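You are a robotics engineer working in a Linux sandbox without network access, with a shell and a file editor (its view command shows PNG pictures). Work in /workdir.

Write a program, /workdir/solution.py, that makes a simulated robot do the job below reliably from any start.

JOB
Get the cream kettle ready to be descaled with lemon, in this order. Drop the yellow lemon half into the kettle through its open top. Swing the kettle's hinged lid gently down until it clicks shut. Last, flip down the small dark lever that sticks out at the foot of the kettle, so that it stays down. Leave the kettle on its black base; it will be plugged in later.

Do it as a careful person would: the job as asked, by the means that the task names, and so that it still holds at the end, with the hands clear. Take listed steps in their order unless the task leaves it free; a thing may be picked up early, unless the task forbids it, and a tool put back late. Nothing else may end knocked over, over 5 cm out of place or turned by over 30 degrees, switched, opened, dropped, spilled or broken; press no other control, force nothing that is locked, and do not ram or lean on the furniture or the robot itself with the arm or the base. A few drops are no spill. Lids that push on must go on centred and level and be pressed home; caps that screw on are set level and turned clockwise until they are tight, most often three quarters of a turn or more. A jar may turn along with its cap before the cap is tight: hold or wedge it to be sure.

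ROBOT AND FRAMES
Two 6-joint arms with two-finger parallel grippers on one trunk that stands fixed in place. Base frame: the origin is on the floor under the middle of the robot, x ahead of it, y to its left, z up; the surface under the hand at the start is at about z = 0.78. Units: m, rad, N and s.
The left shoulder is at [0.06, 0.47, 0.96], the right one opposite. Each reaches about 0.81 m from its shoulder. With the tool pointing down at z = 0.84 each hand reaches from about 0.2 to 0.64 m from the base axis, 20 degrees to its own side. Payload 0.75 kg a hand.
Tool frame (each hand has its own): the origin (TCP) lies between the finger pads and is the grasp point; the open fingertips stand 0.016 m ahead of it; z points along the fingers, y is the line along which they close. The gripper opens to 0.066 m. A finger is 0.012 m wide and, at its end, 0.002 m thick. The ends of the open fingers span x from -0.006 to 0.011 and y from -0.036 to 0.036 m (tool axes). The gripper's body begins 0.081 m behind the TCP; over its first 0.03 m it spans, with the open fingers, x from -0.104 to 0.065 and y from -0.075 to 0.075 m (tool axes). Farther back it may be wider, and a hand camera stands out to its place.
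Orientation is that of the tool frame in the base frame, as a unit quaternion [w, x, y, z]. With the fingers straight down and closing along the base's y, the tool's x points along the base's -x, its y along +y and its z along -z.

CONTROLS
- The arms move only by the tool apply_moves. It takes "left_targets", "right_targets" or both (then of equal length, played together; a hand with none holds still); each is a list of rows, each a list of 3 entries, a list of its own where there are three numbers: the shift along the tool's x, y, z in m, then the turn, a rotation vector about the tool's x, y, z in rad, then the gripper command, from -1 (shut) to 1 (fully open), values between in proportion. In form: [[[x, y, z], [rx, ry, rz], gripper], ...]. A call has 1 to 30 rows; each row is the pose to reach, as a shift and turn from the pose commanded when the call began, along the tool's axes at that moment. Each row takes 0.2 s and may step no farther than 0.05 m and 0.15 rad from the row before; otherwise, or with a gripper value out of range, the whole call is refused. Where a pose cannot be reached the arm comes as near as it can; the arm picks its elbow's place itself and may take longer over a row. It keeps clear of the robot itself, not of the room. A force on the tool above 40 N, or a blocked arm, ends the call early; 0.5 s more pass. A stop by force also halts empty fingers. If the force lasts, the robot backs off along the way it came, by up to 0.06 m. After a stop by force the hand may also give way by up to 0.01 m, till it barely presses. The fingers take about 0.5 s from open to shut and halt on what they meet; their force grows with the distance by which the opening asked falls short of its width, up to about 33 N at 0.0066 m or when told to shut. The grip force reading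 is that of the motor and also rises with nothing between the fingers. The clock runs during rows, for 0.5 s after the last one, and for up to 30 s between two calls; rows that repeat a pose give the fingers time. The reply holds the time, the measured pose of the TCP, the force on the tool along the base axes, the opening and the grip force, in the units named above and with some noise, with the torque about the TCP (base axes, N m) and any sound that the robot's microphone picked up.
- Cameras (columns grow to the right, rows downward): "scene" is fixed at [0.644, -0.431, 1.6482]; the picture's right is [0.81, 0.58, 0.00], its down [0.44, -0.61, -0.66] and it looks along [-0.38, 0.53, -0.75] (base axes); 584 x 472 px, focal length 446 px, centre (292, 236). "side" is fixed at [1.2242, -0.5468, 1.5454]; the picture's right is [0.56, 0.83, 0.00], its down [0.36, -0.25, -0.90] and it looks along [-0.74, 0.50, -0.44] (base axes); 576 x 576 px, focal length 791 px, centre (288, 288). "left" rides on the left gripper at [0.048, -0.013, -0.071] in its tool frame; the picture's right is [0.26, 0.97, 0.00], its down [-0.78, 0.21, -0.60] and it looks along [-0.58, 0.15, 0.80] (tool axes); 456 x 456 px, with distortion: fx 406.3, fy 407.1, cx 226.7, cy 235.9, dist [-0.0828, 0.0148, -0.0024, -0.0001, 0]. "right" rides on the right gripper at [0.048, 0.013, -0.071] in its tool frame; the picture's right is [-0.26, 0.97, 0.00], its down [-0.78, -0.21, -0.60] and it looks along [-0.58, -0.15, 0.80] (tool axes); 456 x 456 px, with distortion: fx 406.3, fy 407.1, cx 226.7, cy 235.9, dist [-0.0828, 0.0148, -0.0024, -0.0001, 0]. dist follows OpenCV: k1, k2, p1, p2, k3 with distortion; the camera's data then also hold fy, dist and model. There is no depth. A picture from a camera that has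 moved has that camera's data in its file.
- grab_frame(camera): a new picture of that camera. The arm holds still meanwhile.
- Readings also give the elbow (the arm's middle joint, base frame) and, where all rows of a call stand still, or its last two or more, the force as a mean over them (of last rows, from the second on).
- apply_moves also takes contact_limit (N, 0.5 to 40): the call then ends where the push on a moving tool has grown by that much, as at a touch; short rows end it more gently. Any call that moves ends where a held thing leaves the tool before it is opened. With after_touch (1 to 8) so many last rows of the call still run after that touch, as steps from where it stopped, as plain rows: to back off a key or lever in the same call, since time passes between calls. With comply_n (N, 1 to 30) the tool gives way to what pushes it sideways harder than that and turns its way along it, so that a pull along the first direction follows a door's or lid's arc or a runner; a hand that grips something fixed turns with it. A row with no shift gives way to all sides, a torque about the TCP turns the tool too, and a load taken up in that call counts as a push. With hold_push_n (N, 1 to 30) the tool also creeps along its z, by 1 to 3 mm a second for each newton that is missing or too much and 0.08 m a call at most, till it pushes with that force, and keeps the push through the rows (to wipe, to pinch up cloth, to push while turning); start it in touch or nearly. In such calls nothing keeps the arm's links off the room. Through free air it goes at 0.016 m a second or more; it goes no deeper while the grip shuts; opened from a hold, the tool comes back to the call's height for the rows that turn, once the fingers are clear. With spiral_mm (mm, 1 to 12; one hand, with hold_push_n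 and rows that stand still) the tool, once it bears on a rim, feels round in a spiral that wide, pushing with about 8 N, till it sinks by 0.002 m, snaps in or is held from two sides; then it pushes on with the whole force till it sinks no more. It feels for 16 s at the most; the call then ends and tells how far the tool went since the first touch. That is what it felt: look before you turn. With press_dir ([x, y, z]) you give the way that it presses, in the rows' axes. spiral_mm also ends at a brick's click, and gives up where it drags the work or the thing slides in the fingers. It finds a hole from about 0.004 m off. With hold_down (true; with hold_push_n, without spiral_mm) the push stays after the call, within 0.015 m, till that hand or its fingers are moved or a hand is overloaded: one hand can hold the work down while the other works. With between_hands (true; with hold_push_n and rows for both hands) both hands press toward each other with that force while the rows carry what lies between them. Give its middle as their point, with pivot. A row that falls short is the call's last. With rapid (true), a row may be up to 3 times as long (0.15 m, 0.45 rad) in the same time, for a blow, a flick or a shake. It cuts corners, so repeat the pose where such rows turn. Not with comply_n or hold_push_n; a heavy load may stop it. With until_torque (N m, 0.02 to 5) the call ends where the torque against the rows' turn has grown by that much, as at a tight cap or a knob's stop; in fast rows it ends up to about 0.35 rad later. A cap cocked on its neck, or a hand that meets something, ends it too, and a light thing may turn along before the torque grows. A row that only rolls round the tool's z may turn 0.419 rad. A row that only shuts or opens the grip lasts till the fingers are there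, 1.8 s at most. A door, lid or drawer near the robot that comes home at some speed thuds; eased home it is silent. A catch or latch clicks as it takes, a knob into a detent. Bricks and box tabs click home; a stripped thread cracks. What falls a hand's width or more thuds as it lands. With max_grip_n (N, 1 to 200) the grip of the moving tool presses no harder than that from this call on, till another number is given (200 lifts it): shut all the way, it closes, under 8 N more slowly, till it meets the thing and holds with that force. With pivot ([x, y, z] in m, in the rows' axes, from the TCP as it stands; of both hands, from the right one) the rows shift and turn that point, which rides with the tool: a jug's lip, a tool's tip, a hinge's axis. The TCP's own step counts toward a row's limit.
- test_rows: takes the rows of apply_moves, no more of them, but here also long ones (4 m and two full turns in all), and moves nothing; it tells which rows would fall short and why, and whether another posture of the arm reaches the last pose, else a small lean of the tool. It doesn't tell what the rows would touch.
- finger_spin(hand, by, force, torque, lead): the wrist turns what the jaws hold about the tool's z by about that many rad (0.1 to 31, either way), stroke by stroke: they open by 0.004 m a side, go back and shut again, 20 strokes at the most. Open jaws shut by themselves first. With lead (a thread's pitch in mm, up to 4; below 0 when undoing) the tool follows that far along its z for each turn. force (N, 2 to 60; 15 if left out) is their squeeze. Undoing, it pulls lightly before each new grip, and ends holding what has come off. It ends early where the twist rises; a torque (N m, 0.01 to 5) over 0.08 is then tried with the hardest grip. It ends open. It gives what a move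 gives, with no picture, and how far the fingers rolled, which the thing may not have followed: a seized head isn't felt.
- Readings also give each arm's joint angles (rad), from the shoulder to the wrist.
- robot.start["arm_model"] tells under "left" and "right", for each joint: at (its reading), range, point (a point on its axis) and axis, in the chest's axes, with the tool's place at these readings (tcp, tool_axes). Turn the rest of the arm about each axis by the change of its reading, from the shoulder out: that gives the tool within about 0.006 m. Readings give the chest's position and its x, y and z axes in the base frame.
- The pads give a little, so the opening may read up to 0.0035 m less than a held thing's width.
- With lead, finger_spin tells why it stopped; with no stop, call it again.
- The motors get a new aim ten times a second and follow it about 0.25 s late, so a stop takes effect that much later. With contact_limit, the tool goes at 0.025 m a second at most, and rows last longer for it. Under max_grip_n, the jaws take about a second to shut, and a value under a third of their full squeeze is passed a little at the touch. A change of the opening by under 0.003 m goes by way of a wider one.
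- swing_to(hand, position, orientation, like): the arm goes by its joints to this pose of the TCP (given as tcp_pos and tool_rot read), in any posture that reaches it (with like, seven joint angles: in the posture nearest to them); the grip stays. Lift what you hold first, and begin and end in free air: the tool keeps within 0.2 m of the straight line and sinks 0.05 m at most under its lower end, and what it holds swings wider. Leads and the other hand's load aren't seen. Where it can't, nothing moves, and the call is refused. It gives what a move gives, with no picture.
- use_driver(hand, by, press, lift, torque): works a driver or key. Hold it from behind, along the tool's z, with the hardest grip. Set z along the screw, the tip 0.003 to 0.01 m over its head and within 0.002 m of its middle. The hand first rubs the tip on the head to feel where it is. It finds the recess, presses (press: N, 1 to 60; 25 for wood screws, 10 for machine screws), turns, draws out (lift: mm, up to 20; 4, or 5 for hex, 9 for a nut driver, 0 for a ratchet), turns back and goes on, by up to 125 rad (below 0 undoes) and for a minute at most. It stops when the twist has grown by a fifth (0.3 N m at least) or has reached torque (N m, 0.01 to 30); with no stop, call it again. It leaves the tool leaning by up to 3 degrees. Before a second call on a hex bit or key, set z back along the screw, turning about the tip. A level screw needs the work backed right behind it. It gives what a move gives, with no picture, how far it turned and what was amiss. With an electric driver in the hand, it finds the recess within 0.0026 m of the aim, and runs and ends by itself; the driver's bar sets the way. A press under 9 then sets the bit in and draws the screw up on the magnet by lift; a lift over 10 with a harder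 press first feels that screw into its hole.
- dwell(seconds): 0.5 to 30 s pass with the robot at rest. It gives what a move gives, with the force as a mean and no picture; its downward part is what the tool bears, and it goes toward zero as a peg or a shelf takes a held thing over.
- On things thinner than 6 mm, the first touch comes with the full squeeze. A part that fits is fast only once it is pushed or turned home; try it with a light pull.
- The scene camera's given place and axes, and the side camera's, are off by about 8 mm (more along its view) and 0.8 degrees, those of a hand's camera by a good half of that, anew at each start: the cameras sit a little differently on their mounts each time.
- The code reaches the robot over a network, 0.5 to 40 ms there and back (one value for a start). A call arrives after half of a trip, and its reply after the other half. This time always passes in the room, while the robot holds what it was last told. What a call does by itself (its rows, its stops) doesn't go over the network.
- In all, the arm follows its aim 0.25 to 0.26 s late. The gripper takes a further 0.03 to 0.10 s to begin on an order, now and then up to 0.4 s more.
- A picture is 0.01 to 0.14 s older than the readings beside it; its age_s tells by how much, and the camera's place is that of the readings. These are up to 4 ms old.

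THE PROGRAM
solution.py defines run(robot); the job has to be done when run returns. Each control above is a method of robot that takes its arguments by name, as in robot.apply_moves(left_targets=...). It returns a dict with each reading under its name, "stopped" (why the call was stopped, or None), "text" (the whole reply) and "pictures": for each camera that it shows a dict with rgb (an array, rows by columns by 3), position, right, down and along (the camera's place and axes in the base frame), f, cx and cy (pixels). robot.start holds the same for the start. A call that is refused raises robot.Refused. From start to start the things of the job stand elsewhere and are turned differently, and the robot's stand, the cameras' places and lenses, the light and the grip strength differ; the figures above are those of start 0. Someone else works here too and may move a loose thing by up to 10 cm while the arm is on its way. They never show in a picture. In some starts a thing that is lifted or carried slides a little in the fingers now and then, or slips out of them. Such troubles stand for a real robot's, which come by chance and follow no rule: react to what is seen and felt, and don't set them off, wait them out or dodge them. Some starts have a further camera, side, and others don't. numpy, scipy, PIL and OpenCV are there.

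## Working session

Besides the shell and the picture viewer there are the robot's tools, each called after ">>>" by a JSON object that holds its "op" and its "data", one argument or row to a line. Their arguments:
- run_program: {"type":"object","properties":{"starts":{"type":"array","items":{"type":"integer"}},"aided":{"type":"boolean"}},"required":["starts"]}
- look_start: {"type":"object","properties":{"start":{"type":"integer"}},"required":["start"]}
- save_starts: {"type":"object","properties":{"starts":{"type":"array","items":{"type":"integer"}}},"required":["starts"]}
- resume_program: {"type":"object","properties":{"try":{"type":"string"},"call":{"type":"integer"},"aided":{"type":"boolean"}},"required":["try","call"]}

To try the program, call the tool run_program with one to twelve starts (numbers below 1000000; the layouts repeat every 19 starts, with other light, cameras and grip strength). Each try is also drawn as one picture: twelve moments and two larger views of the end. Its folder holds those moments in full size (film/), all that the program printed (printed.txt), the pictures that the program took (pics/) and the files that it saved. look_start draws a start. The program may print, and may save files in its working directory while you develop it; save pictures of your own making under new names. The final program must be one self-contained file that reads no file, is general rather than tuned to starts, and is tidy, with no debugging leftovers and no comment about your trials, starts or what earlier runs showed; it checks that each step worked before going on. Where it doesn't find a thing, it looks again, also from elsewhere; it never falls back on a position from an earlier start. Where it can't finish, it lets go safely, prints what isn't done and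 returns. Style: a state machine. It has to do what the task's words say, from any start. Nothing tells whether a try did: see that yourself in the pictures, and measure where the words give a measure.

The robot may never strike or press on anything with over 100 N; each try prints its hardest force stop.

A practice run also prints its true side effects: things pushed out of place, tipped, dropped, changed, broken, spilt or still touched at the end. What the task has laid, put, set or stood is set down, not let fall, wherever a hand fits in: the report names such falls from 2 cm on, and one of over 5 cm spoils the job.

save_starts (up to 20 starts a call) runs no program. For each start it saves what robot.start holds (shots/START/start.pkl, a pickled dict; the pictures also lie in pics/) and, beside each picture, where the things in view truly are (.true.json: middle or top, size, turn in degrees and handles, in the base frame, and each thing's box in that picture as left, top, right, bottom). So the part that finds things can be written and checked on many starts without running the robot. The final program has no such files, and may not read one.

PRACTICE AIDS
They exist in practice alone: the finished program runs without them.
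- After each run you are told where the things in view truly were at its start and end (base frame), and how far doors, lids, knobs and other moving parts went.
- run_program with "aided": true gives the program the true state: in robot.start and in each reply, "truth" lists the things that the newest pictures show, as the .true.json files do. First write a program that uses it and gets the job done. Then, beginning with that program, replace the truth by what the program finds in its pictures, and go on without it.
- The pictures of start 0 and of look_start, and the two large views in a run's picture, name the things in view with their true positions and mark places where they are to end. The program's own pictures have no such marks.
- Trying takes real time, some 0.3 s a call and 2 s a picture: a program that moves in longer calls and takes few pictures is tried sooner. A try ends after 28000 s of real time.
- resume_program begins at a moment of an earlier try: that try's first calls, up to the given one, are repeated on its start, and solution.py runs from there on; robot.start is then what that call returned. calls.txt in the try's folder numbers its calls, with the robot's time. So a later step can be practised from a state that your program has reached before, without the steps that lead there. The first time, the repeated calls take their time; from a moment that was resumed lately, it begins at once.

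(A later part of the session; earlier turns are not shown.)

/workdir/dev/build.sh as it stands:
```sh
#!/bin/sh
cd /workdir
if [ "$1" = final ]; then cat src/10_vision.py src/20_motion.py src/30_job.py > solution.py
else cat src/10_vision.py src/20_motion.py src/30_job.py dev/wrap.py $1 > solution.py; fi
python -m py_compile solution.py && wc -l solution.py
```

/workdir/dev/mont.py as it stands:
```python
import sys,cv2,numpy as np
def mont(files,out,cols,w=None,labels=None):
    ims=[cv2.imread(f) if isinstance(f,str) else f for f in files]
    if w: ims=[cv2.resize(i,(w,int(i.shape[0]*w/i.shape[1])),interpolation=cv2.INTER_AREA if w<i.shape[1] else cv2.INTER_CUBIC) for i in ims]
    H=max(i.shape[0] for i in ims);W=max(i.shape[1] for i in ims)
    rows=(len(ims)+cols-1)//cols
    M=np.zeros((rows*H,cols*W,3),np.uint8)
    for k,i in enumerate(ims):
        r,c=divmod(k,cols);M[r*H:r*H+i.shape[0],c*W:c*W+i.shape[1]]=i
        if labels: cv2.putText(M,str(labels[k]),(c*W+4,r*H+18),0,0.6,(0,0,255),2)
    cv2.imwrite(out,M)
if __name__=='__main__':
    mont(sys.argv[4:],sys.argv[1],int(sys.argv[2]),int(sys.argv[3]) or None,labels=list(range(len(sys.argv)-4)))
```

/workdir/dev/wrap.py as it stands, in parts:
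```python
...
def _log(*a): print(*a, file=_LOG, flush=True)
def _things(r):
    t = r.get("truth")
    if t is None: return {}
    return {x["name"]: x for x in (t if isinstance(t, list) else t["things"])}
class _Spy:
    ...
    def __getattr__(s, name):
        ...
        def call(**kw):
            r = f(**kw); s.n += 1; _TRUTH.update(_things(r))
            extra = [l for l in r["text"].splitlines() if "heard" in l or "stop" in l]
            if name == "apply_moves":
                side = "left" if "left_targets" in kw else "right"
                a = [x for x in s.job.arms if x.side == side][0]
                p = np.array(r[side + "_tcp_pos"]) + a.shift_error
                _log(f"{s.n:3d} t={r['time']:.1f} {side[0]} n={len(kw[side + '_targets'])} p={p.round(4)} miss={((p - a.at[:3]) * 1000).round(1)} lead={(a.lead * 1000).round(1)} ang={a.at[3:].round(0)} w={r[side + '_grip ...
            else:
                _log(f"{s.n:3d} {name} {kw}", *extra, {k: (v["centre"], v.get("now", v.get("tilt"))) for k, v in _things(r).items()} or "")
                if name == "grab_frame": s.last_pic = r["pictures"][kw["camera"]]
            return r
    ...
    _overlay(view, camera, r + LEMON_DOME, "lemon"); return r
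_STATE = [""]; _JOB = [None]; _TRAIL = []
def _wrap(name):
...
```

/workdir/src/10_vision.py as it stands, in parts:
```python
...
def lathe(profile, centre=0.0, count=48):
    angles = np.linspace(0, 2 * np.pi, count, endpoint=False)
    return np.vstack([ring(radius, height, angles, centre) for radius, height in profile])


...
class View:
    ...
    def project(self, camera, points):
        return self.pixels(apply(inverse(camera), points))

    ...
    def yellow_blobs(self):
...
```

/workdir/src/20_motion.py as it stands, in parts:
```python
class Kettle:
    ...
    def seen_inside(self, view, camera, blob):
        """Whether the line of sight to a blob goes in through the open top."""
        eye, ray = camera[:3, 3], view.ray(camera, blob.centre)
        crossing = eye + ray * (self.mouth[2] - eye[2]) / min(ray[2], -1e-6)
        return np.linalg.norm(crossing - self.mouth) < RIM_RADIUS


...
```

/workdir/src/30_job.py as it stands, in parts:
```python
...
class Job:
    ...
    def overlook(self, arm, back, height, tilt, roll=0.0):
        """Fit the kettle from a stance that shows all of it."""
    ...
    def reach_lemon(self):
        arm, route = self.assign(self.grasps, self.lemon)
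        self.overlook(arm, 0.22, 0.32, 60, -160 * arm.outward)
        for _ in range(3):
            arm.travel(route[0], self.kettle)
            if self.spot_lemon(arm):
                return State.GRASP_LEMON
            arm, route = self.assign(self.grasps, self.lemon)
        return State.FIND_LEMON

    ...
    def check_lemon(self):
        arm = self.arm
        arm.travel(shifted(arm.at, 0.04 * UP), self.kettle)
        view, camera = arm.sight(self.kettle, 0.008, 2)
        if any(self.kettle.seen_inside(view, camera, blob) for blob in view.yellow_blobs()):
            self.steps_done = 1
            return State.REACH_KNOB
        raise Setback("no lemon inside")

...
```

```bash
cd /workdir && cut -c1-200 runs/008_start0/log.txt; python dev/mont.py viz/m.png 3 520 runs/008_start0/fit*.jpg
```

```text
== find_kettle
  1 grab_frame {'camera': 'scene'} {'lemon half': ([0.487, 0.147, 0.797], 0), 'kettle': ([0.47, -0.132, 0.894], 0), 'kettle lid': ([0.471, -0.153, 1.052], 81.8), 'kettle switch': ([0.373, -0.156, 0.81
  2 grab_frame {'camera': 'side'} {'lemon half': ([0.487, 0.147, 0.797], 0), 'kettle': ([0.47, -0.132, 0.894], 0), 'kettle lid': ([0.471, -0.153, 1.052], 81.8), 'kettle switch': ([0.373, -0.156, 0.818
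== find_lemon
  3 grab_frame {'camera': 'scene'} {'lemon half': ([0.487, 0.147, 0.797], 0), 'kettle': ([0.47, -0.132, 0.894], 0), 'kettle lid': ([0.471, -0.153, 1.052], 81.8), 'kettle switch': ([0.373, -0.156, 0.81
== reach_lemon
  4 t=14.0 r n=9 p=[ 0.3381 -0.4239  1.1578] miss=[ 2.2 -2.2 -2.2] lead=[0. 0. 0.] ang=[10. 10.  0.] w=0.066 gf=0.0 F=[12.2, 3.6, 10.7] 
  5 t=16.6 l n=10 p=[0.3183 0.338  1.1635] miss=[ 2.9  0.2 -1.8] lead=[0. 0. 0.] ang=[-18.  20. -53.] w=0.0659 gf=0.0 F=[9.3, -3.4, 11.2] 
  6 grab_frame {'camera': 'left'} {'lemon half': ([0.487, 0.147, 0.797], 0), 'kettle': ([0.47, -0.132, 0.894], 0), 'kettle lid': ([0.471, -0.153, 1.052], 81.8), 'kettle switch': ([0.373, -0.156, 0.818
  7 t=19.2 l n=10 p=[0.329  0.2076 1.1363] miss=[-0.9  2.3  3.7] lead=[0. 0. 0.] ang=[ -36.   40. -107.] w=0.0659 gf=0.1 F=[0.9, -0.4, 8.0] 
  8 grab_frame {'camera': 'left'} {'lemon half': ([0.487, 0.147, 0.797], 0), 'kettle': ([0.47, -0.132, 0.894], 0), 'kettle lid': ([0.471, -0.153, 1.052], 81.8), 'kettle switch': ([0.373, -0.156, 0.818
    fit01 q=0.60 shift=[ 3.8 -0.5 -3.8] turn=[ 0.2  0.  -0.2]
  9 t=23.4 l n=10 p=[0.3461 0.0754 1.0986] miss=[ 1.6  2.6 -1.4] lead=[0. 0. 0.] ang=[ -54.   60. -160.] w=0.0659 gf=0.1 F=[-2.5, 4.1, 2.5] 
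 10 grab_frame {'camera': 'left'} {'lemon half': ([0.487, 0.147, 0.797], 0), 'kettle': ([0.47, -0.132, 0.894], 0), 'kettle lid': ([0.471, -0.153, 1.052], 81.8), 'kettle switch': ([0.373, -0.156, 0.818
    fit02 q=0.58 shift=[ 3.8 -0.5 -3.7] turn=[ 0.2  0.  -0.3]
    fit03 q=0.71 shift=[ 1.3 -5.3 -4.2] turn=[-0.2 -1.1 -0.7]
 11 t=29.5 l n=10 p=[0.4909 0.1392 0.9134] miss=[-2.1  2.4 -3.5] lead=[0. 0. 0.] ang=[ -58.   20. -180.] w=0.0659 gf=0.1 F=[-16.9, 10.9, -2.3] 
 12 grab_frame {'camera': 'left'} {'lemon half': ([0.487, 0.147, 0.797], 0), 'kettle': ([0.47, -0.132, 0.894], 0), 'kettle lid': ([0.471, -0.153, 1.052], 81.8), 'kettle switch': ([0.373, -0.156, 0.818
    fit04 q=0.56 shift=[ 3.8 -0.5 -3.7] turn=[ 0.2  0.  -0.3]
    lemon ray [0.4974 0.1442 0.78  ] fit [0.4961 0.1452 0.7827] area 7468
== grasp_lemon
 13 t=32.9 l n=6 p=[0.4938 0.1512 0.8491] miss=[1.1 0.6 3.6] lead=[0. 0. 0.] ang=[ -58.   20. -180.] w=0.0659 gf=0.0 F=[4.0, -3.0, 5.5] 
 14 grab_frame {'camera': 'left'} {'lemon half': ([0.487, 0.147, 0.797], 0), 'kettle': ([0.47, -0.132, 0.894], 0), 'kettle lid': ([0.471, -0.153, 1.052], 81.8), 'kettle switch': ([0.373, -0.156, 0.818
    fit06 q=0.56 shift=[ 3.8 -0.5 -3.8] turn=[ 0.2  0.  -0.3]
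    lemon ray [0.4971 0.1439 0.78  ] fit [0.4951 0.1448 0.7802] area 14437
 15 t=35.8 l n=3 p=[0.4893 0.1549 0.8162] miss=[-1.1  2.7  0.3] lead=[-2.6  1.2 -3.3] ang=[ -58.   20. -180.] w=0.0659 gf=0.0 F=[4.2, -3.4, 5.8] 
 16 t=37.4 l n=5 p=[0.489  0.1548 0.794 ] miss=[-1.4  2.6 -3.9] lead=[-1.5 -1.2 -3.5] ang=[ -58.   20. -180.] w=0.0659 gf=0.1 F=[-6.0, 4.9, 4.3] 
 17 t=38.3 l n=2 p=[0.489  0.1539 0.7944] miss=[-1.4  1.7 -3.5] lead=[-0.2 -3.6 -0.1] ang=[ -58.   20. -180.] w=0.0659 gf=0.1 F=[-14.0, 9.6, 2.0] 
 18 t=39.2 l n=2 p=[0.4903 0.1527 0.7971] miss=[-0.1  0.5 -0.8] lead=[ 1.1 -5.2  3.1] ang=[ -58.   20. -180.] w=0.0659 gf=0.1 F=[-13.3, 8.7, 1.1] 
 19 t=41.3 l n=3 p=[0.4907 0.1511 0.7985] miss=[ 0.3 -1.1  0.6] lead=[ 1.1 -5.2  3.1] ang=[ -58.   20. -180.] w=0.0453 gf=11.4 F=[-15.7, 8.5, 2.0] 
 20 t=42.8 l n=5 p=[0.4846 0.1571 0.8353] miss=[ -5.8   4.9 -22.6] lead=[0. 0. 0.] ang=[ -58.   20. -180.] w=0.0453 gf=11.3 F=[-2.7, 1.4, -10.4] 
== carry_lemon
 21 t=46.6 l n=16 p=[0.3933 0.0209 1.0324] miss=[  2.1   2.  -26.2] lead=[0. 0. 0.] ang=[ -66.   50. -180.] w=0.0453 gf=11.5 F=[0.0, 0.6, -7.5] 
 22 t=49.3 l n=11 p=[ 0.4689 -0.0843  1.0265] miss=[ 2.   2.5 -2.1] lead=[0. 0. 0.] ang=[ -66.   50. -180.] w=0.0453 gf=11.8 F=[4.2, -5.1, 6.3] 
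== drop_lemon
 23 grab_frame {'camera': 'left'} {'lemon half': ([0.469, -0.089, 1.028], 30), 'kettle': ([0.47, -0.132, 0.894], 0), 'kettle lid': ([0.471, -0.153, 1.052], 81.8), 'kettle switch': ([0.373, -0.156, 0.8
 24 t=51.1 l n=3 p=[ 0.4684 -0.0841  1.0262] miss=[ 1.5  2.7 -2.4] lead=[0. 0. 0.] ang=[ -66.   50. -180.] w=0.0661 gf=0.0 F=[-6.2, 7.0, -3.6] 
== check_lemon
 25 t=52.2 l n=3 p=[ 0.4693 -0.0848  1.06  ] miss=[ 2.4  2.  -8.6] lead=[0. 0. 0.] ang=[ -66.   50. -180.] w=0.0661 gf=0.1 F=[-17.7, 21.9, -9.9] 
 26 grab_frame {'camera': 'left'} {'lemon half': ([0.47, -0.101, 0.827], 0), 'kettle': ([0.47, -0.132, 0.894], 0), 'kettle lid': ([0.471, -0.153, 1.052], 81.8), 'kettle switch': ([0.373, -0.156, 0.818
    fit08 q=0.71 shift=[ 3.9 -0.6 -3.7] turn=[ 0.3 -0.1 -0.3]
    fit09 q=0.58 shift=[ 1.  -0.8 -1.1] turn=[ 1.6  2.7 -0.5]
== finish
 27 t=63.0 l n=29 p=[0.3372 0.4184 1.1541] miss=[ 1.2 -2.7 -5.9] lead=[0. 0. 0.] ang=[-10.  10.   0.] w=0.0661 gf=0.1 F=[2.2, -1.1, -5.5] 
 28 t=63.9 r n=2 p=[ 0.3366 -0.4246  1.1589] miss=[ 0.7 -2.9 -1.1] lead=[0. 0. 0.] ang=[10. 10.  0.] w=0.066 gf=0.1 F=[3.1, 0.4, 0.8] 
kettle [ 0.4726 -0.1061  0.78  ] 89.8
```

View /workdir/viz/m.png

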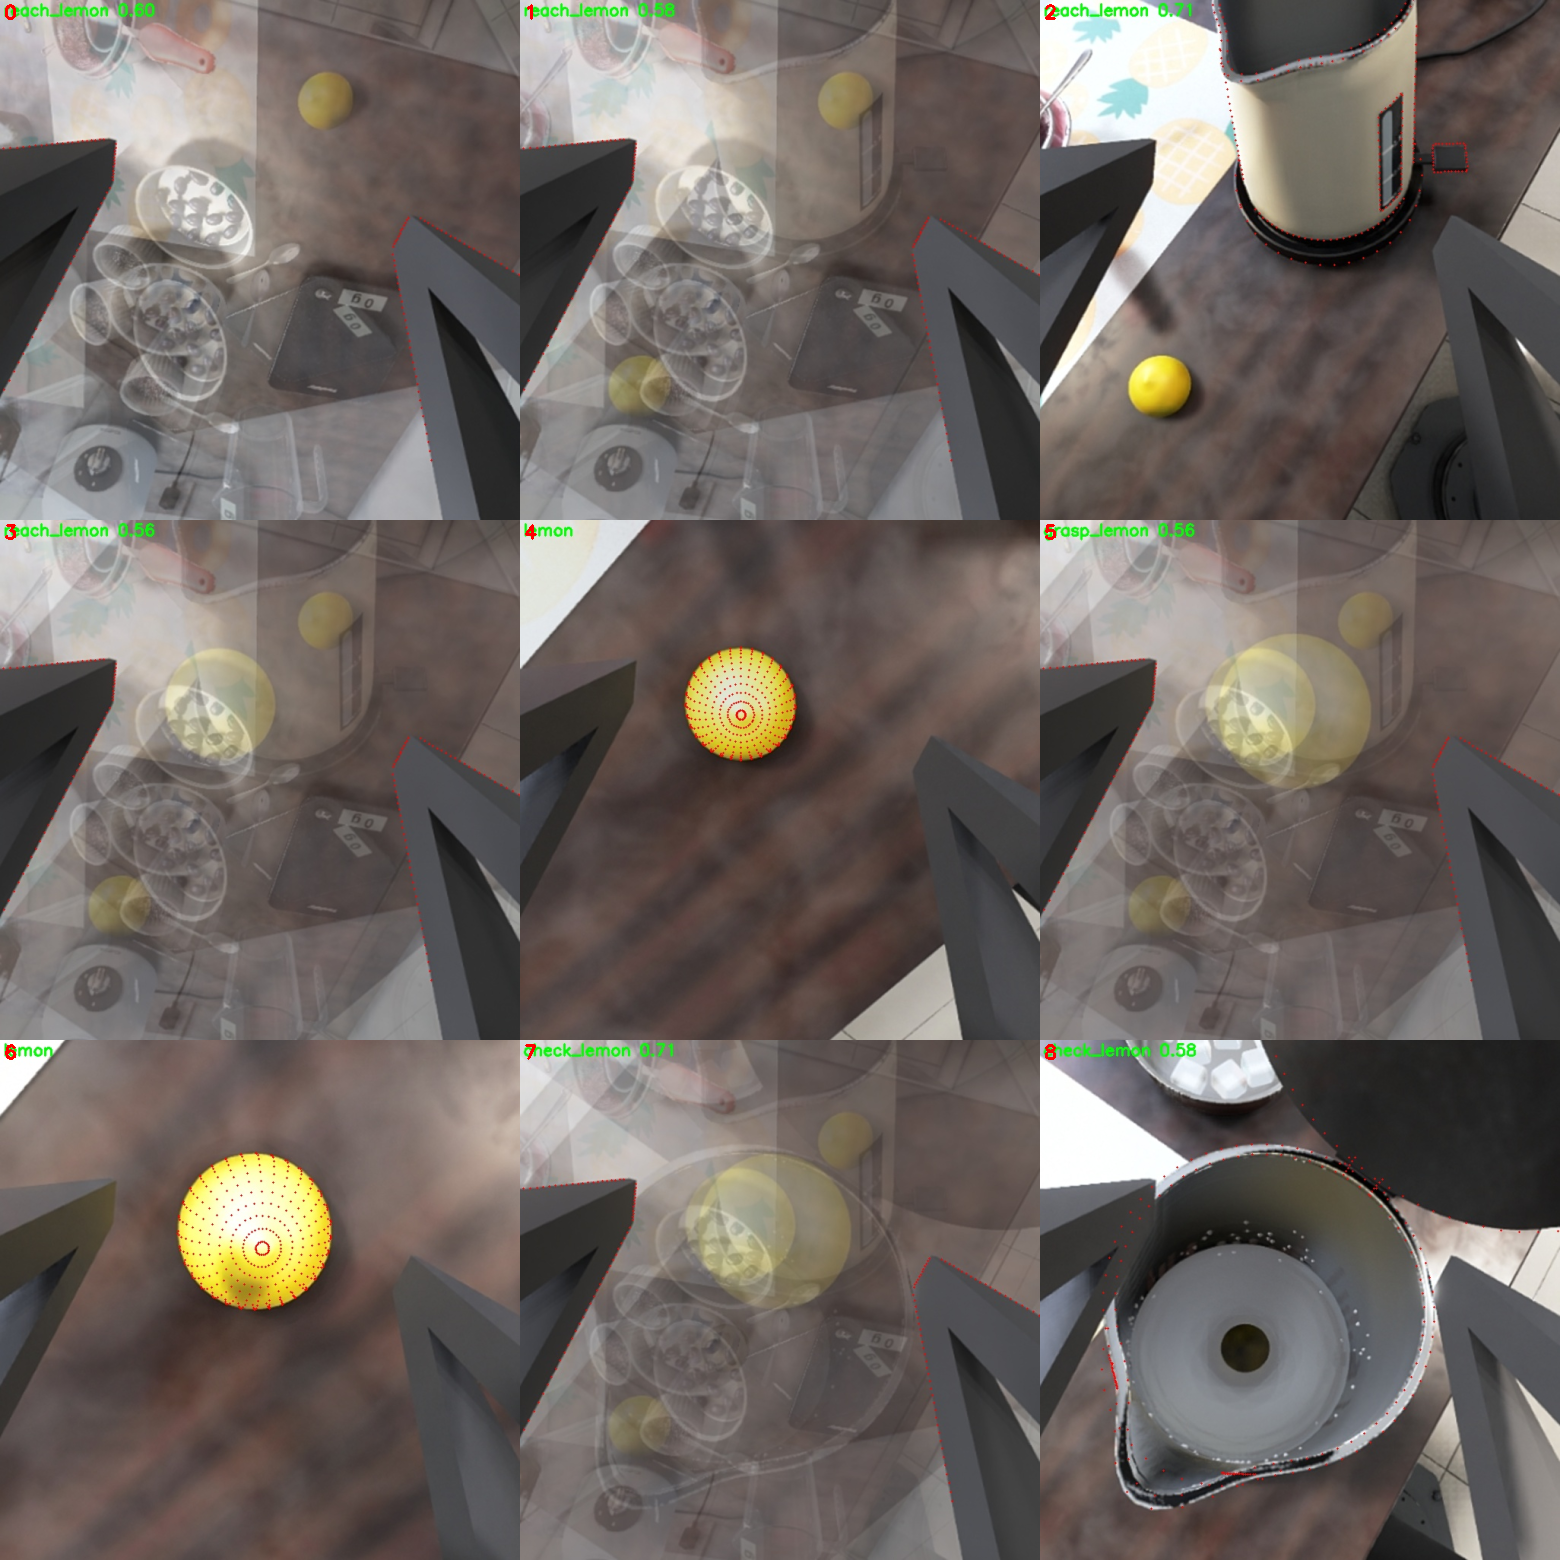

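```bash
cd /workdir && ls runs/008_start0/pics | tail -8; python - <<'E'
import cv2,numpy as np,glob
f=sorted(glob.glob('runs/008_start0/pics/*left.png'))
im=cv2.imread(f[-1]);b=cv2.GaussianBlur(im,(0,0),1.5)
print(b[270,150:212:4,::-1].tolist());print(b[130,200:320:15,::-1].tolist());print(b[180,200:320:15,::-1].tolist())
cv2.imwrite('viz/m.png',np.hstack([cv2.imread(f[-2]),np.uint8(255*(im/255)**.5)]))
E
cat runs/008_start0/calls.txt | sed -n 18,26p | cut -c1-250
```

```text
015_left.json
015_left.png
017_left.json
017_left.png
029_left.json
029_left.png
033_left.json
033_left.png
[[104, 105, 108], [104, 104, 106], [74, 73, 71], [27, 25, 17], [28, 26, 16], [29, 26, 16], [25, 23, 17], [29, 27, 19], [38, 35, 22], [43, 39, 23], [44, 39, 23], [44, 39, 23], [44, 39, 26], [92, 90, 89], [105, 106, 109], [113, 116, 120]]
[[71, 67, 55], [76, 72, 56], [81, 75, 57], [84, 79, 59], [86, 81, 62], [87, 83, 66], [12, 12, 10], [39, 39, 39]]
[[32, 30, 29], [44, 42, 40], [52, 49, 49], [74, 75, 74], [86, 85, 80], [89, 86, 76], [92, 89, 77], [89, 86, 76]]
18 39.2 s apply_moves
19 41.3 s apply_moves
20 42.8 s apply_moves
21 46.6 s apply_moves
22 49.3 s apply_moves
23 49.3 s grab_frame
24 51.1 s apply_moves
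25 52.2 s apply_moves
26 52.3 s grab_frame
```

View /workdir/viz/m.png

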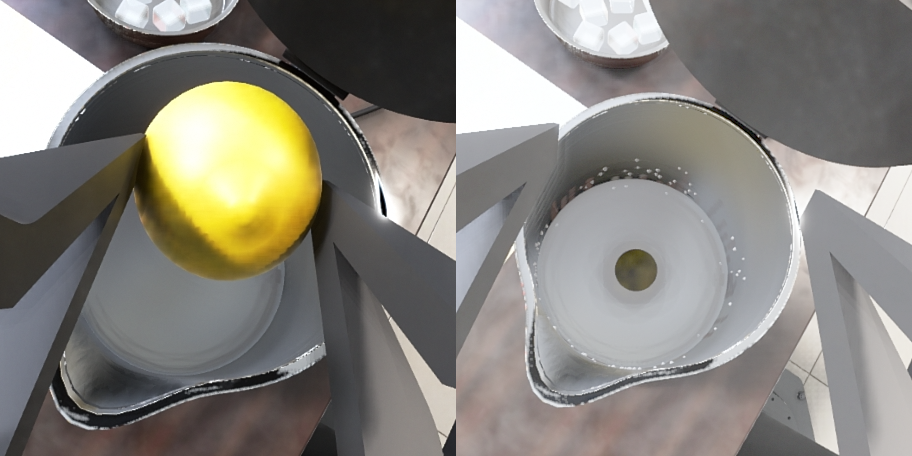

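```bash
cd /workdir && python - <<'E'
s=open('src/10_vision.py').read()
s+='''

def yellow_share(view, camera, border):
    """How much of the area within a border is yellower than the rest of it, however dim."""
    area = np.zeros_like(view.covered)
    cv2.fillConvexPoly(area, view.project(camera, border).astype(np.int32), 1)
    area = (area > 0) & (view.covered == 0)
    if not area.any():
        return 0.0
    red, green, blue = cv2.split(cv2.GaussianBlur(view.rgb.astype(np.float32), (0, 0), 2))
    tint = ((np.minimum(red, green) - blue) / (red + 6))[area]
    return np.mean(tint > np.median(tint) + 0.2)
'''
open('src/10_vision.py','w').write(s)
s=open('src/30_job.py').read()
s=s.replace("if any(self.kettle.seen_inside(view, camera, blob) for blob in view.yellow_blobs()):","if yellow_share(view, camera, self.kettle.foot + lathe([(0.056, 0.058)])) > 0.01:")
s=s.replace("self.overlook(arm, 0.22, 0.32, 60, -160 * arm.outward)","self.overlook(arm, 0.18, 0.36, 62, -160 * arm.outward)")
open('src/30_job.py','w').write(s)
s=open('dev/wrap.py').read()
s=s.replace('''{k: (v["centre"], v.get("now", v.get("tilt"))) for k, v in _things(r).items()} or "")''','''*[f"{k.split()[-1]}={v.get('handles', [v['centre']])[0] if 'lid' in k else v['centre']}/{v.get('now', v.get('tilt'))}" for k, v in _things(r).items() if 'base' not in k])''').replace('{name} {kw}"','{list(kw.values())}"')
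s=s.replace("_STATE = [\"\"]","_ys = yellow_share\ndef yellow_share(*a):\n    r = _ys(*a); _log('    yellow share', round(r, 3)); return r\n_STATE = [\"\"]")
open('dev/wrap.py','w').write(s)
E
dev/build.sh
```

```text
1121 solution.py
```

>>> {"op": "run_program", "data": {
  "starts": [0],
  "aided": true
}}

```text
start 0: the program ran to its end; ended at 151 s after 85 calls; force stops 0; side effects: none; picture: runs/009_start0/film.png
truly, at the start (base frame, m): lemon half middle [0.487, 0.147, 0.797], turned 91.0 degrees; kettle middle [0.47, -0.132, 0.894], turned -90.0 degrees; kettle lid middle [0.471, -0.153, 1.052], turned to 81.8 degrees (shut 0.0, open 82.0); kettle switch middle [0.373, -0.156, 0.818], turned to 0.0 degrees (shut 0.0, open 14.0)
truly, at the end (base frame, m): lemon half middle [0.469, -0.109, 0.827], turned 54.0 degrees; kettle middle [0.469, -0.13, 0.894], turned -91.0 degrees; kettle lid middle [0.47, -0.102, 0.995], turned to -0.0 degrees (shut 0.0, open 82.0); kettle switch middle [0.373, -0.151, 0.809], turned to 14.0 degrees (shut 0.0, open 14.0); kettle base plug middle [0.438, -0.43, 0.801], turned -90.0 degrees; kettle base cord middle [0.451, -0.301, 0.789]
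truly, parts that move: kettle lid turns from 0 (shut) to 82 (open) degrees: 81.8 at the start, -0 to 81.8 on the way, -0 at the end; kettle switch turns from 0 (shut) to 14 (open) degrees: 0 at the start, 0 to 14 on the way, 14 at the end; right table drawer slides from 0 (shut) to 320 (open) mm: 0 at the start, 0 to 0 on the way, 0 at the end
find_kettle find_lemon reach_lemon grasp_lemon carry_lemon drop_lemon check_lemon reach_knob swing_lid check_lid reach_lever press_lever check_lever finish
```

```bash
cd /workdir && sed -n '/check_lemon/,$p' runs/009_start0/log.txt | sed 's/ang=\[[^]]*\]//; s/half=[^/]*\/[0-9]*//' | cut -c1-190; python dev/mont.py viz/m.png 4 400 $(ls runs/009_start0/fit*.jpg | tail -8)
```

```text
== check_lemon
 25 t=53.3 l n=3 p=[ 0.469  -0.0855  1.06  ] miss=[ 2.2  1.3 -8.6] lead=[0. 0. 0.]  w=0.066 gf=0.0 F=[-20.5, 25.6, -10.1] 
 26 ['left']  kettle=[0.47, -0.132, 0.894]/0 lid=[0.47, -0.174, 1.072]/81.8 switch=[0.373, -0.156, 0.818]/0.0 teaspoon=[0.723, -0.001, 0.845]/28 strainer=[0.693, 0.071, 0.83]/1 cube=[0.645, 
    fit08 q=0.70 shift=[ 3.8 -0.6 -3.4] turn=[ 0.3 -0.1 -0.3]
    fit09 q=0.59 shift=[ 2.6  0.3 -0.8] turn=[ 0.8  3.4 -0.6]
    yellow share 0.07
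== reach_knob
 27 t=64.2 l n=30 p=[0.3376 0.4184 1.1534] miss=[ 1.7 -2.7 -6.6] lead=[0. 0. 0.]  w=0.066 gf=0.1 F=[3.1, -1.7, -4.7] 
 28 t=65.3 r n=3 p=[ 0.325  -0.3668  1.1531] miss=[-1.5 -1.8 -0.2] lead=[0. 0. 0.]  w=0.066 gf=0.0 F=[-8.9, -4.7, -11.9] 
 29 ['right']  kettle=[0.47, -0.132, 0.894]/0 lid=[0.47, -0.174, 1.072]/81.8 switch=[0.373, -0.156, 0.818]/0.0
 30 t=66.5 r n=3 p=[ 0.3142 -0.3086  1.1477] miss=[-2.9 -0.2  1. ] lead=[0. 0. 0.]  w=0.066 gf=0.0 F=[-8.3, -7.3, -11.5] 
 31 ['right']  kettle=[0.47, -0.132, 0.894]/0 lid=[0.47, -0.174, 1.072]/81.8 switch=[0.373, -0.156, 0.818]/0.0
    fit10 q=0.82 shift=[-2.8 -2.4 -1.1] turn=[ 0.  -0.   0.2]
 32 t=69.1 r n=3 p=[ 0.3065 -0.2527  1.1426] miss=[-1.2 -1.   2.6] lead=[0. 0. 0.]  w=0.066 gf=0.0 F=[-9.2, -9.4, -11.5] 
 33 ['right']  kettle=[0.47, -0.132, 0.894]/0 lid=[0.47, -0.174, 1.072]/81.8 switch=[0.373, -0.156, 0.818]/0.0
    fit11 q=0.65 shift=[-4.9 -4.3 -1.3] turn=[0.3 1.9 1.8]
 34 t=74.1 r n=12 p=[ 0.4702 -0.3364  1.099 ] miss=[-1.8 -0.9 -0.3] lead=[0. 0. 0.]  w=0.066 gf=0.1 F=[-14.8, 3.3, -5.3] 
 35 ['right']  kettle=[0.47, -0.132, 0.894]/0 lid=[0.47, -0.174, 1.072]/81.8 switch=[0.373, -0.156, 0.818]/0.0 cube=[0.69, -0.301, 0.792]/0 dish=[0.645, -0.315, 0.798]/0 glass=[0.4, 0.77, 1.
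    fit12 q=0.67 shift=[9.  5.  2.4] turn=[-1.5 -0.4 -0.6]
 36 t=79.2 r n=8 p=[ 0.4701 -0.22    1.1035] miss=[-2.2 -1.8  1.3] lead=[0. 0. 0.]  w=0.066 gf=0.0 F=[-14.8, -4.5, -4.9] 
 37 t=80.1 r n=2 p=[ 0.4722 -0.2181  1.1017] miss=[-0.1  0.1 -0.5] lead=[ 2.   1.6 -1.2]  w=0.066 gf=0.0 F=[-15.7, -3.7, -4.1] 
 38 ['right']  kettle=[0.47, -0.132, 0.894]/0 lid=[0.47, -0.174, 1.072]/81.8 switch=[0.373, -0.156, 0.818]/0.0 cube=[0.69, -0.301, 0.792]/0 dish=[0.645, -0.315, 0.798]/0 glass=[0.4, 0.77, 1.
    fit13 q=0.67 shift=[-2.7 -1.6 -3.1] turn=[-0.   0.3  0.1]
 39 t=83.0 r n=3 p=[ 0.4744 -0.2205  1.0984] miss=[ 2.1 -2.3 -3.8] lead=[ 2.   1.6 -1.2]  w=0.0462 gf=0.1 F=[-14.4, -3.2, -4.3] 
 40 t=85.0 r n=7 p=[ 0.4746 -0.2     1.092 ] miss=[ 2.3 -2.3  4.2] lead=[ 2.   1.6 -1.2]  w=0.0462 gf=0.0 F=[3.3, -0.8, 6.2] 
 41 t=85.9 r n=2 p=[ 0.473  -0.1974  1.087 ] miss=[ 0.7  0.3 -0.8] lead=[-0.   3.6 -4.9]  w=0.0462 gf=0.0 F=[3.0, -0.5, 6.5] 
 42 ['right']  kettle=[0.47, -0.132, 0.894]/0 lid=[0.47, -0.174, 1.072]/81.8 switch=[0.373, -0.156, 0.818]/0.0 cube=[0.69, -0.301, 0.792]/0 dish=[0.645, -0.315, 0.798]/0 teaspoon=[0.723, -0.
    fit14 q=0.71 shift=[-0.9 -0.5 -0.1] turn=[0.1 0.  0.1]
 43 t=88.9 r n=4 p=[ 0.4733 -0.185   1.0789] miss=[ 0.9  0.5 -0.4] lead=[-0.   3.6 -4.9]  w=0.0462 gf=0.0 F=[2.3, -0.9, 6.2] 
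 44 ['right']  kettle=[0.47, -0.132, 0.894]/0 lid=[0.47, -0.174, 1.072]/81.8 switch=[0.373, -0.156, 0.818]/0.0 cube=[0.69, -0.301, 0.792]/0 dish=[0.645, -0.315, 0.798]/0 teaspoon=[0.723, -0.
 45 t=91.7 r n=3 p=[ 0.4722 -0.182   1.0759] miss=[-0.2  3.5 -3.4] lead=[-0.   3.6 -4.9]  w=0.0232 gf=4.0 F=[-7.1, -0.9, -0.1] 
== swing_lid
 46 t=92.8 r n=3 p=[ 0.4719 -0.1801  1.076 ] miss=[-0.5 -2.9 -4.2] lead=[ 0.1  1.2 -2.5]  w=0.0232 gf=3.7 F=[-12.2, -6.3, -4.0] 
 47 t=93.9 r n=3 p=[ 0.4719 -0.1688  1.0766] miss=[-0.6  0.2 -3.5] lead=[0.5 3.2 0.4]  w=0.0232 gf=4.0 F=[-15.2, -7.2, -6.2] 
 48 t=95.0 r n=3 p=[ 0.472  -0.1613  1.076 ] miss=[-0.5 -0.5 -3.2] lead=[0.9 3.1 2.9]  w=0.0232 gf=4.1 F=[-17.7, -8.7, -6.9] 
 49 t=96.2 r n=3 p=[ 0.4723 -0.1533  1.075 ] miss=[-0.2 -0.6 -2.5] lead=[1.2 3.4 5.1]  w=0.0235 gf=4.3 F=[-18.5, -9.3, -9.2] 
 50 t=97.3 r n=3 p=[ 0.473  -0.1464  1.0736] miss=[ 0.5 -1.6 -1.3] lead=[1.3 3.9 6.9]  w=0.0235 gf=4.5 F=[-16.9, -10.8, -8.7] 
 51 t=98.4 r n=3 p=[ 0.4733 -0.1383  1.0714] miss=[ 0.8 -1.  -0. ] lead=[1.  5.  7.7]  w=0.0235 gf=4.2 F=[-18.5, -9.5, -8.5] 
 52 t=99.5 r n=3 p=[ 0.4729 -0.131   1.0675] miss=[ 0.3 -0.8  0.3] lead=[0.5 5.6 7.8]  w=0.0234 gf=4.1 F=[-17.1, -11.0, -7.6] 
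 53 t=100.6 r n=3 p=[ 0.473  -0.1241  1.0636] miss=[ 0.4 -0.5  1.3] lead=[0.2 6.2 7.6]  w=0.0234 gf=4.8 F=[-15.8, -11.1, -1.0] 
 54 t=101.8 r n=3 p=[ 0.4732 -0.1176  1.0586] miss=[ 0.6 -0.1  1.9] lead=[-0.1  6.6  6.6]  w=0.0234 gf=4.6 F=[-9.3, -9.0, -1.0] 
 55 t=102.9 r n=3 p=[ 0.4739 -0.1115  1.0546] miss=[1.3 0.6 4.1] lead=[-0.5  6.6  5.3]  w=0.0234 gf=4.4 F=[-1.5, -5.2, 2.7] 
 56 t=104.0 r n=3 p=[ 0.4731 -0.1058  1.0464] miss=[0.5 1.5 2.7] lead=[-1.4  6.2  2.4]  w=0.0234 gf=4.7 F=[1.9, -3.3, 4.0] 
 57 t=105.1 r n=3 p=[ 0.4718 -0.1018  1.0387] miss=[-0.8  1.5  2.2] lead=[-1.7  5.1  0.5]  w=0.0234 gf=4.9 F=[0.8, -2.6, 4.1] 
 58 t=106.0 r n=2 p=[ 0.4716 -0.0998  1.0346] miss=[-1.   1.8  1.9] lead=[-1.1  4.1 -1.1]  w=0.0234 gf=4.5 F=[1.1, -1.8, 5.8] 
 59 t=107.0 r n=2 p=[ 0.4718 -0.0984  1.0313] miss=[-0.8  2.2  1.1] lead=[-0.4  2.8 -2.4]  w=0.0234 gf=4.8 F=[1.3, -1.1, 5.6] 
 60 t=107.9 r n=2 p=[ 0.4721 -0.0975  1.0293] miss=[-0.5  2.2  1.6] lead=[ 0.2  1.2 -3.1]  w=0.0234 gf=4.5 F=[1.3, 0.1, 6.4] 
 61 t=108.8 r n=2 p=[ 0.4719 -0.0973  1.0274] miss=[-0.8  1.6  2.3] lead=[ 0.6 -0.3 -4.3]  w=0.0234 gf=4.3 F=[2.0, 3.5, 6.1] 
 62 t=109.7 r n=2 p=[ 0.4719 -0.0971  1.0238] miss=[-0.8  1.   1.3] lead=[ 1.1 -1.4 -5.9]  w=0.0234 gf=5.0 F=[2.9, 4.0, 6.5]  heard: click
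 63 t=111.0 r n=3 p=[ 0.4724 -0.0986  1.021 ] miss=[-0.3 -0.5 -1.5] lead=[ 1.1 -1.4 -5.9]  w=0.0456 gf=0.0 F=[0.3, 0.5, 4.6] 
 64 t=112.5 r n=5 p=[ 0.4749 -0.126   1.0653] miss=[  2.3   2.1 -17.2] lead=[0. 0. 0.]  w=0.0456 gf=0.1 F=[-0.8, 1.4, -8.6] 
 65 t=113.9 r n=3 p=[ 0.4751 -0.126   1.066 ] miss=[  2.5   2.1 -16.5] lead=[0. 0. 0.]  w=0.0655 gf=0.0 F=[0.9, 2.5, -7.3] 
== check_lid
 66 t=116.2 r n=9 p=[ 0.3341 -0.2313  1.0774] miss=[ 3.9  0.6 -2.6] lead=[0. 0. 0.]  w=0.0655 gf=0.1 F=[10.9, 6.9, 3.4] 
 67 ['right']  kettle=[0.469, -0.13, 0.894]/0 lid=[0.47, -0.086, 1.018]/-0.0 switch=[0.372, -0.152, 0.818]/0.0 cube=[0.656, -0.296, 0.792]/0 dish=[0.645, -0.315, 0.798]/0
    fit15 q=0.54 shift=[-8.4 -8.9  1.4] turn=[1.3 1.3 1.6]
== reach_lever
 68 t=121.0 r n=7 p=[ 0.2971 -0.1813  0.9358] miss=[3.8 2.1 6.5] lead=[0. 0. 0.]  w=0.0655 gf=0.1 F=[2.1, 1.1, 4.8] 
 69 ['right']  kettle=[0.469, -0.13, 0.894]/0 lid=[0.47, -0.086, 1.018]/-0.0 switch=[0.372, -0.152, 0.818]/0.0 cube=[0.69, -0.301, 0.792]/0 dish=[0.645, -0.315, 0.798]/0
    fit16 q=0.70 shift=[-6.2 -0.7  2.4] turn=[-1.5 -0.1 -0.4]
 70 t=125.0 r n=5 p=[ 0.3317 -0.1757  0.8772] miss=[-0.3 -2.5  3. ] lead=[0. 0. 0.]  w=0.0655 gf=0.0 F=[-6.5, -8.6, 3.7] 
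 71 ['right']  kettle=[0.469, -0.13, 0.894]/0 lid=[0.47, -0.086, 1.018]/-0.0 switch=[0.372, -0.152, 0.818]/0.0 cube=[0.69, -0.301, 0.792]/0 dish=[0.645, -0.315, 0.798]/0 teaspoon=[0.723, -0.
    fit17 q=0.63 shift=[0.3 0.5 0.5] turn=[-0.1  0.2  0.4]
 72 t=132.1 r n=3 p=[ 0.3327 -0.1744  0.8771] miss=[ 0.7 -1.2  2.8] lead=[0. 0. 0.]  w=0.0001 gf=0.1 F=[-1.9, -7.1, 0.4] 
 73 t=134.8 r n=11 p=[ 0.3691 -0.1634  0.8516] miss=[-1.6 -0.4  0.3] lead=[-0.6  1.1 -2.5]  w=0.0001 gf=0.1 F=[-7.4, -9.4, 4.4] 
 74 t=135.7 r n=2 p=[ 0.3707 -0.1627  0.8513] miss=[0.  0.3 0. ] lead=[ 0.8  1.4 -2.8]  w=0.0001 gf=0.2 F=[-7.5, -9.2, 3.6] 
== press_lever
 75 t=136.9 r n=3 p=[ 0.3716 -0.1618  0.844 ] miss=[0.9 1.2 0.7] lead=[ 0.8  1.2 -2.8]  w=0.0001 gf=0.1 F=[-4.9, -5.5, 4.3] 
 76 t=137.8 r n=2 p=[ 0.3719 -0.1614  0.8425] miss=[1.2 1.6 2.2] lead=[ 0.1  0.4 -2.8]  w=0.0001 gf=0.0 F=[-2.3, -2.8, 4.5] 
 77 t=138.7 r n=2 p=[ 0.3721 -0.1607  0.8407] miss=[1.4 2.3 3.4] lead=[-0.8 -0.7 -2.8]  w=0.0001 gf=0.2 F=[-1.3, 1.2, 5.7] 
 78 t=139.6 r n=2 p=[ 0.3723 -0.1604  0.8397] miss=[1.6 2.6 5.4] lead=[-1.8 -2.3 -2.8]  w=0.0001 gf=0.0 F=[2.0, 3.6, 7.0] 
 79 t=140.6 r n=2 p=[ 0.3706 -0.163   0.8348] miss=[-0.1 -0.   3.5] lead=[-2.9 -4.1 -2.8]  w=0.0001 gf=0.0 F=[0.3, 3.7, 4.6]  heard: click
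 80 t=141.9 r n=4 p=[ 0.3611 -0.1682  0.871 ] miss=[  0.1  -2.6 -10.3] lead=[0. 0. 0.]  w=0.0001 gf=0.1 F=[4.2, 4.8, -8.9] 
 81 t=143.4 r n=3 p=[ 0.3609 -0.1684  0.8715] miss=[-0.1 -2.8 -9.8] lead=[0. 0. 0.]  w=0.0663 gf=0.0 F=[2.2, -0.2, -7.2] 
== check_lever
 82 t=144.7 r n=4 p=[ 0.315  -0.1782  0.8955] miss=[ 2.3  0.2 -5.8] lead=[0. 0. 0.]  w=0.0663 gf=0.1 F=[6.7, 10.7, -8.1] 
 83 ['right']  kettle=[0.469, -0.13, 0.894]/0 lid=[0.47, -0.086, 1.018]/-0.0 switch=[0.373, -0.151, 0.809]/14.0 cube=[0.69, -0.301, 0.792]/0 dish=[0.645, -0.315, 0.798]/0
    fit18 q=0.66 shift=[ 0.8 -0.5  0.9] turn=[ 0.6  0.2 -0.3]
== finish
 84 t=148.2 l n=2 p=[0.335  0.4196 1.1582] miss=[-0.9 -1.5 -1.8] lead=[0. 0. 0.]  w=0.066 gf=0.0 F=[1.5, -0.2, 0.2] 
 85 t=151.3 r n=13 p=[ 0.3326 -0.4211  1.1586] miss=[-3.3  0.6 -1.4] lead=[0. 0. 0.]  w=0.0663 gf=0.0 F=[-8.9, 0.1, -11.1] 
kettle [ 0.4726 -0.1061  0.78  ] 89.8
```

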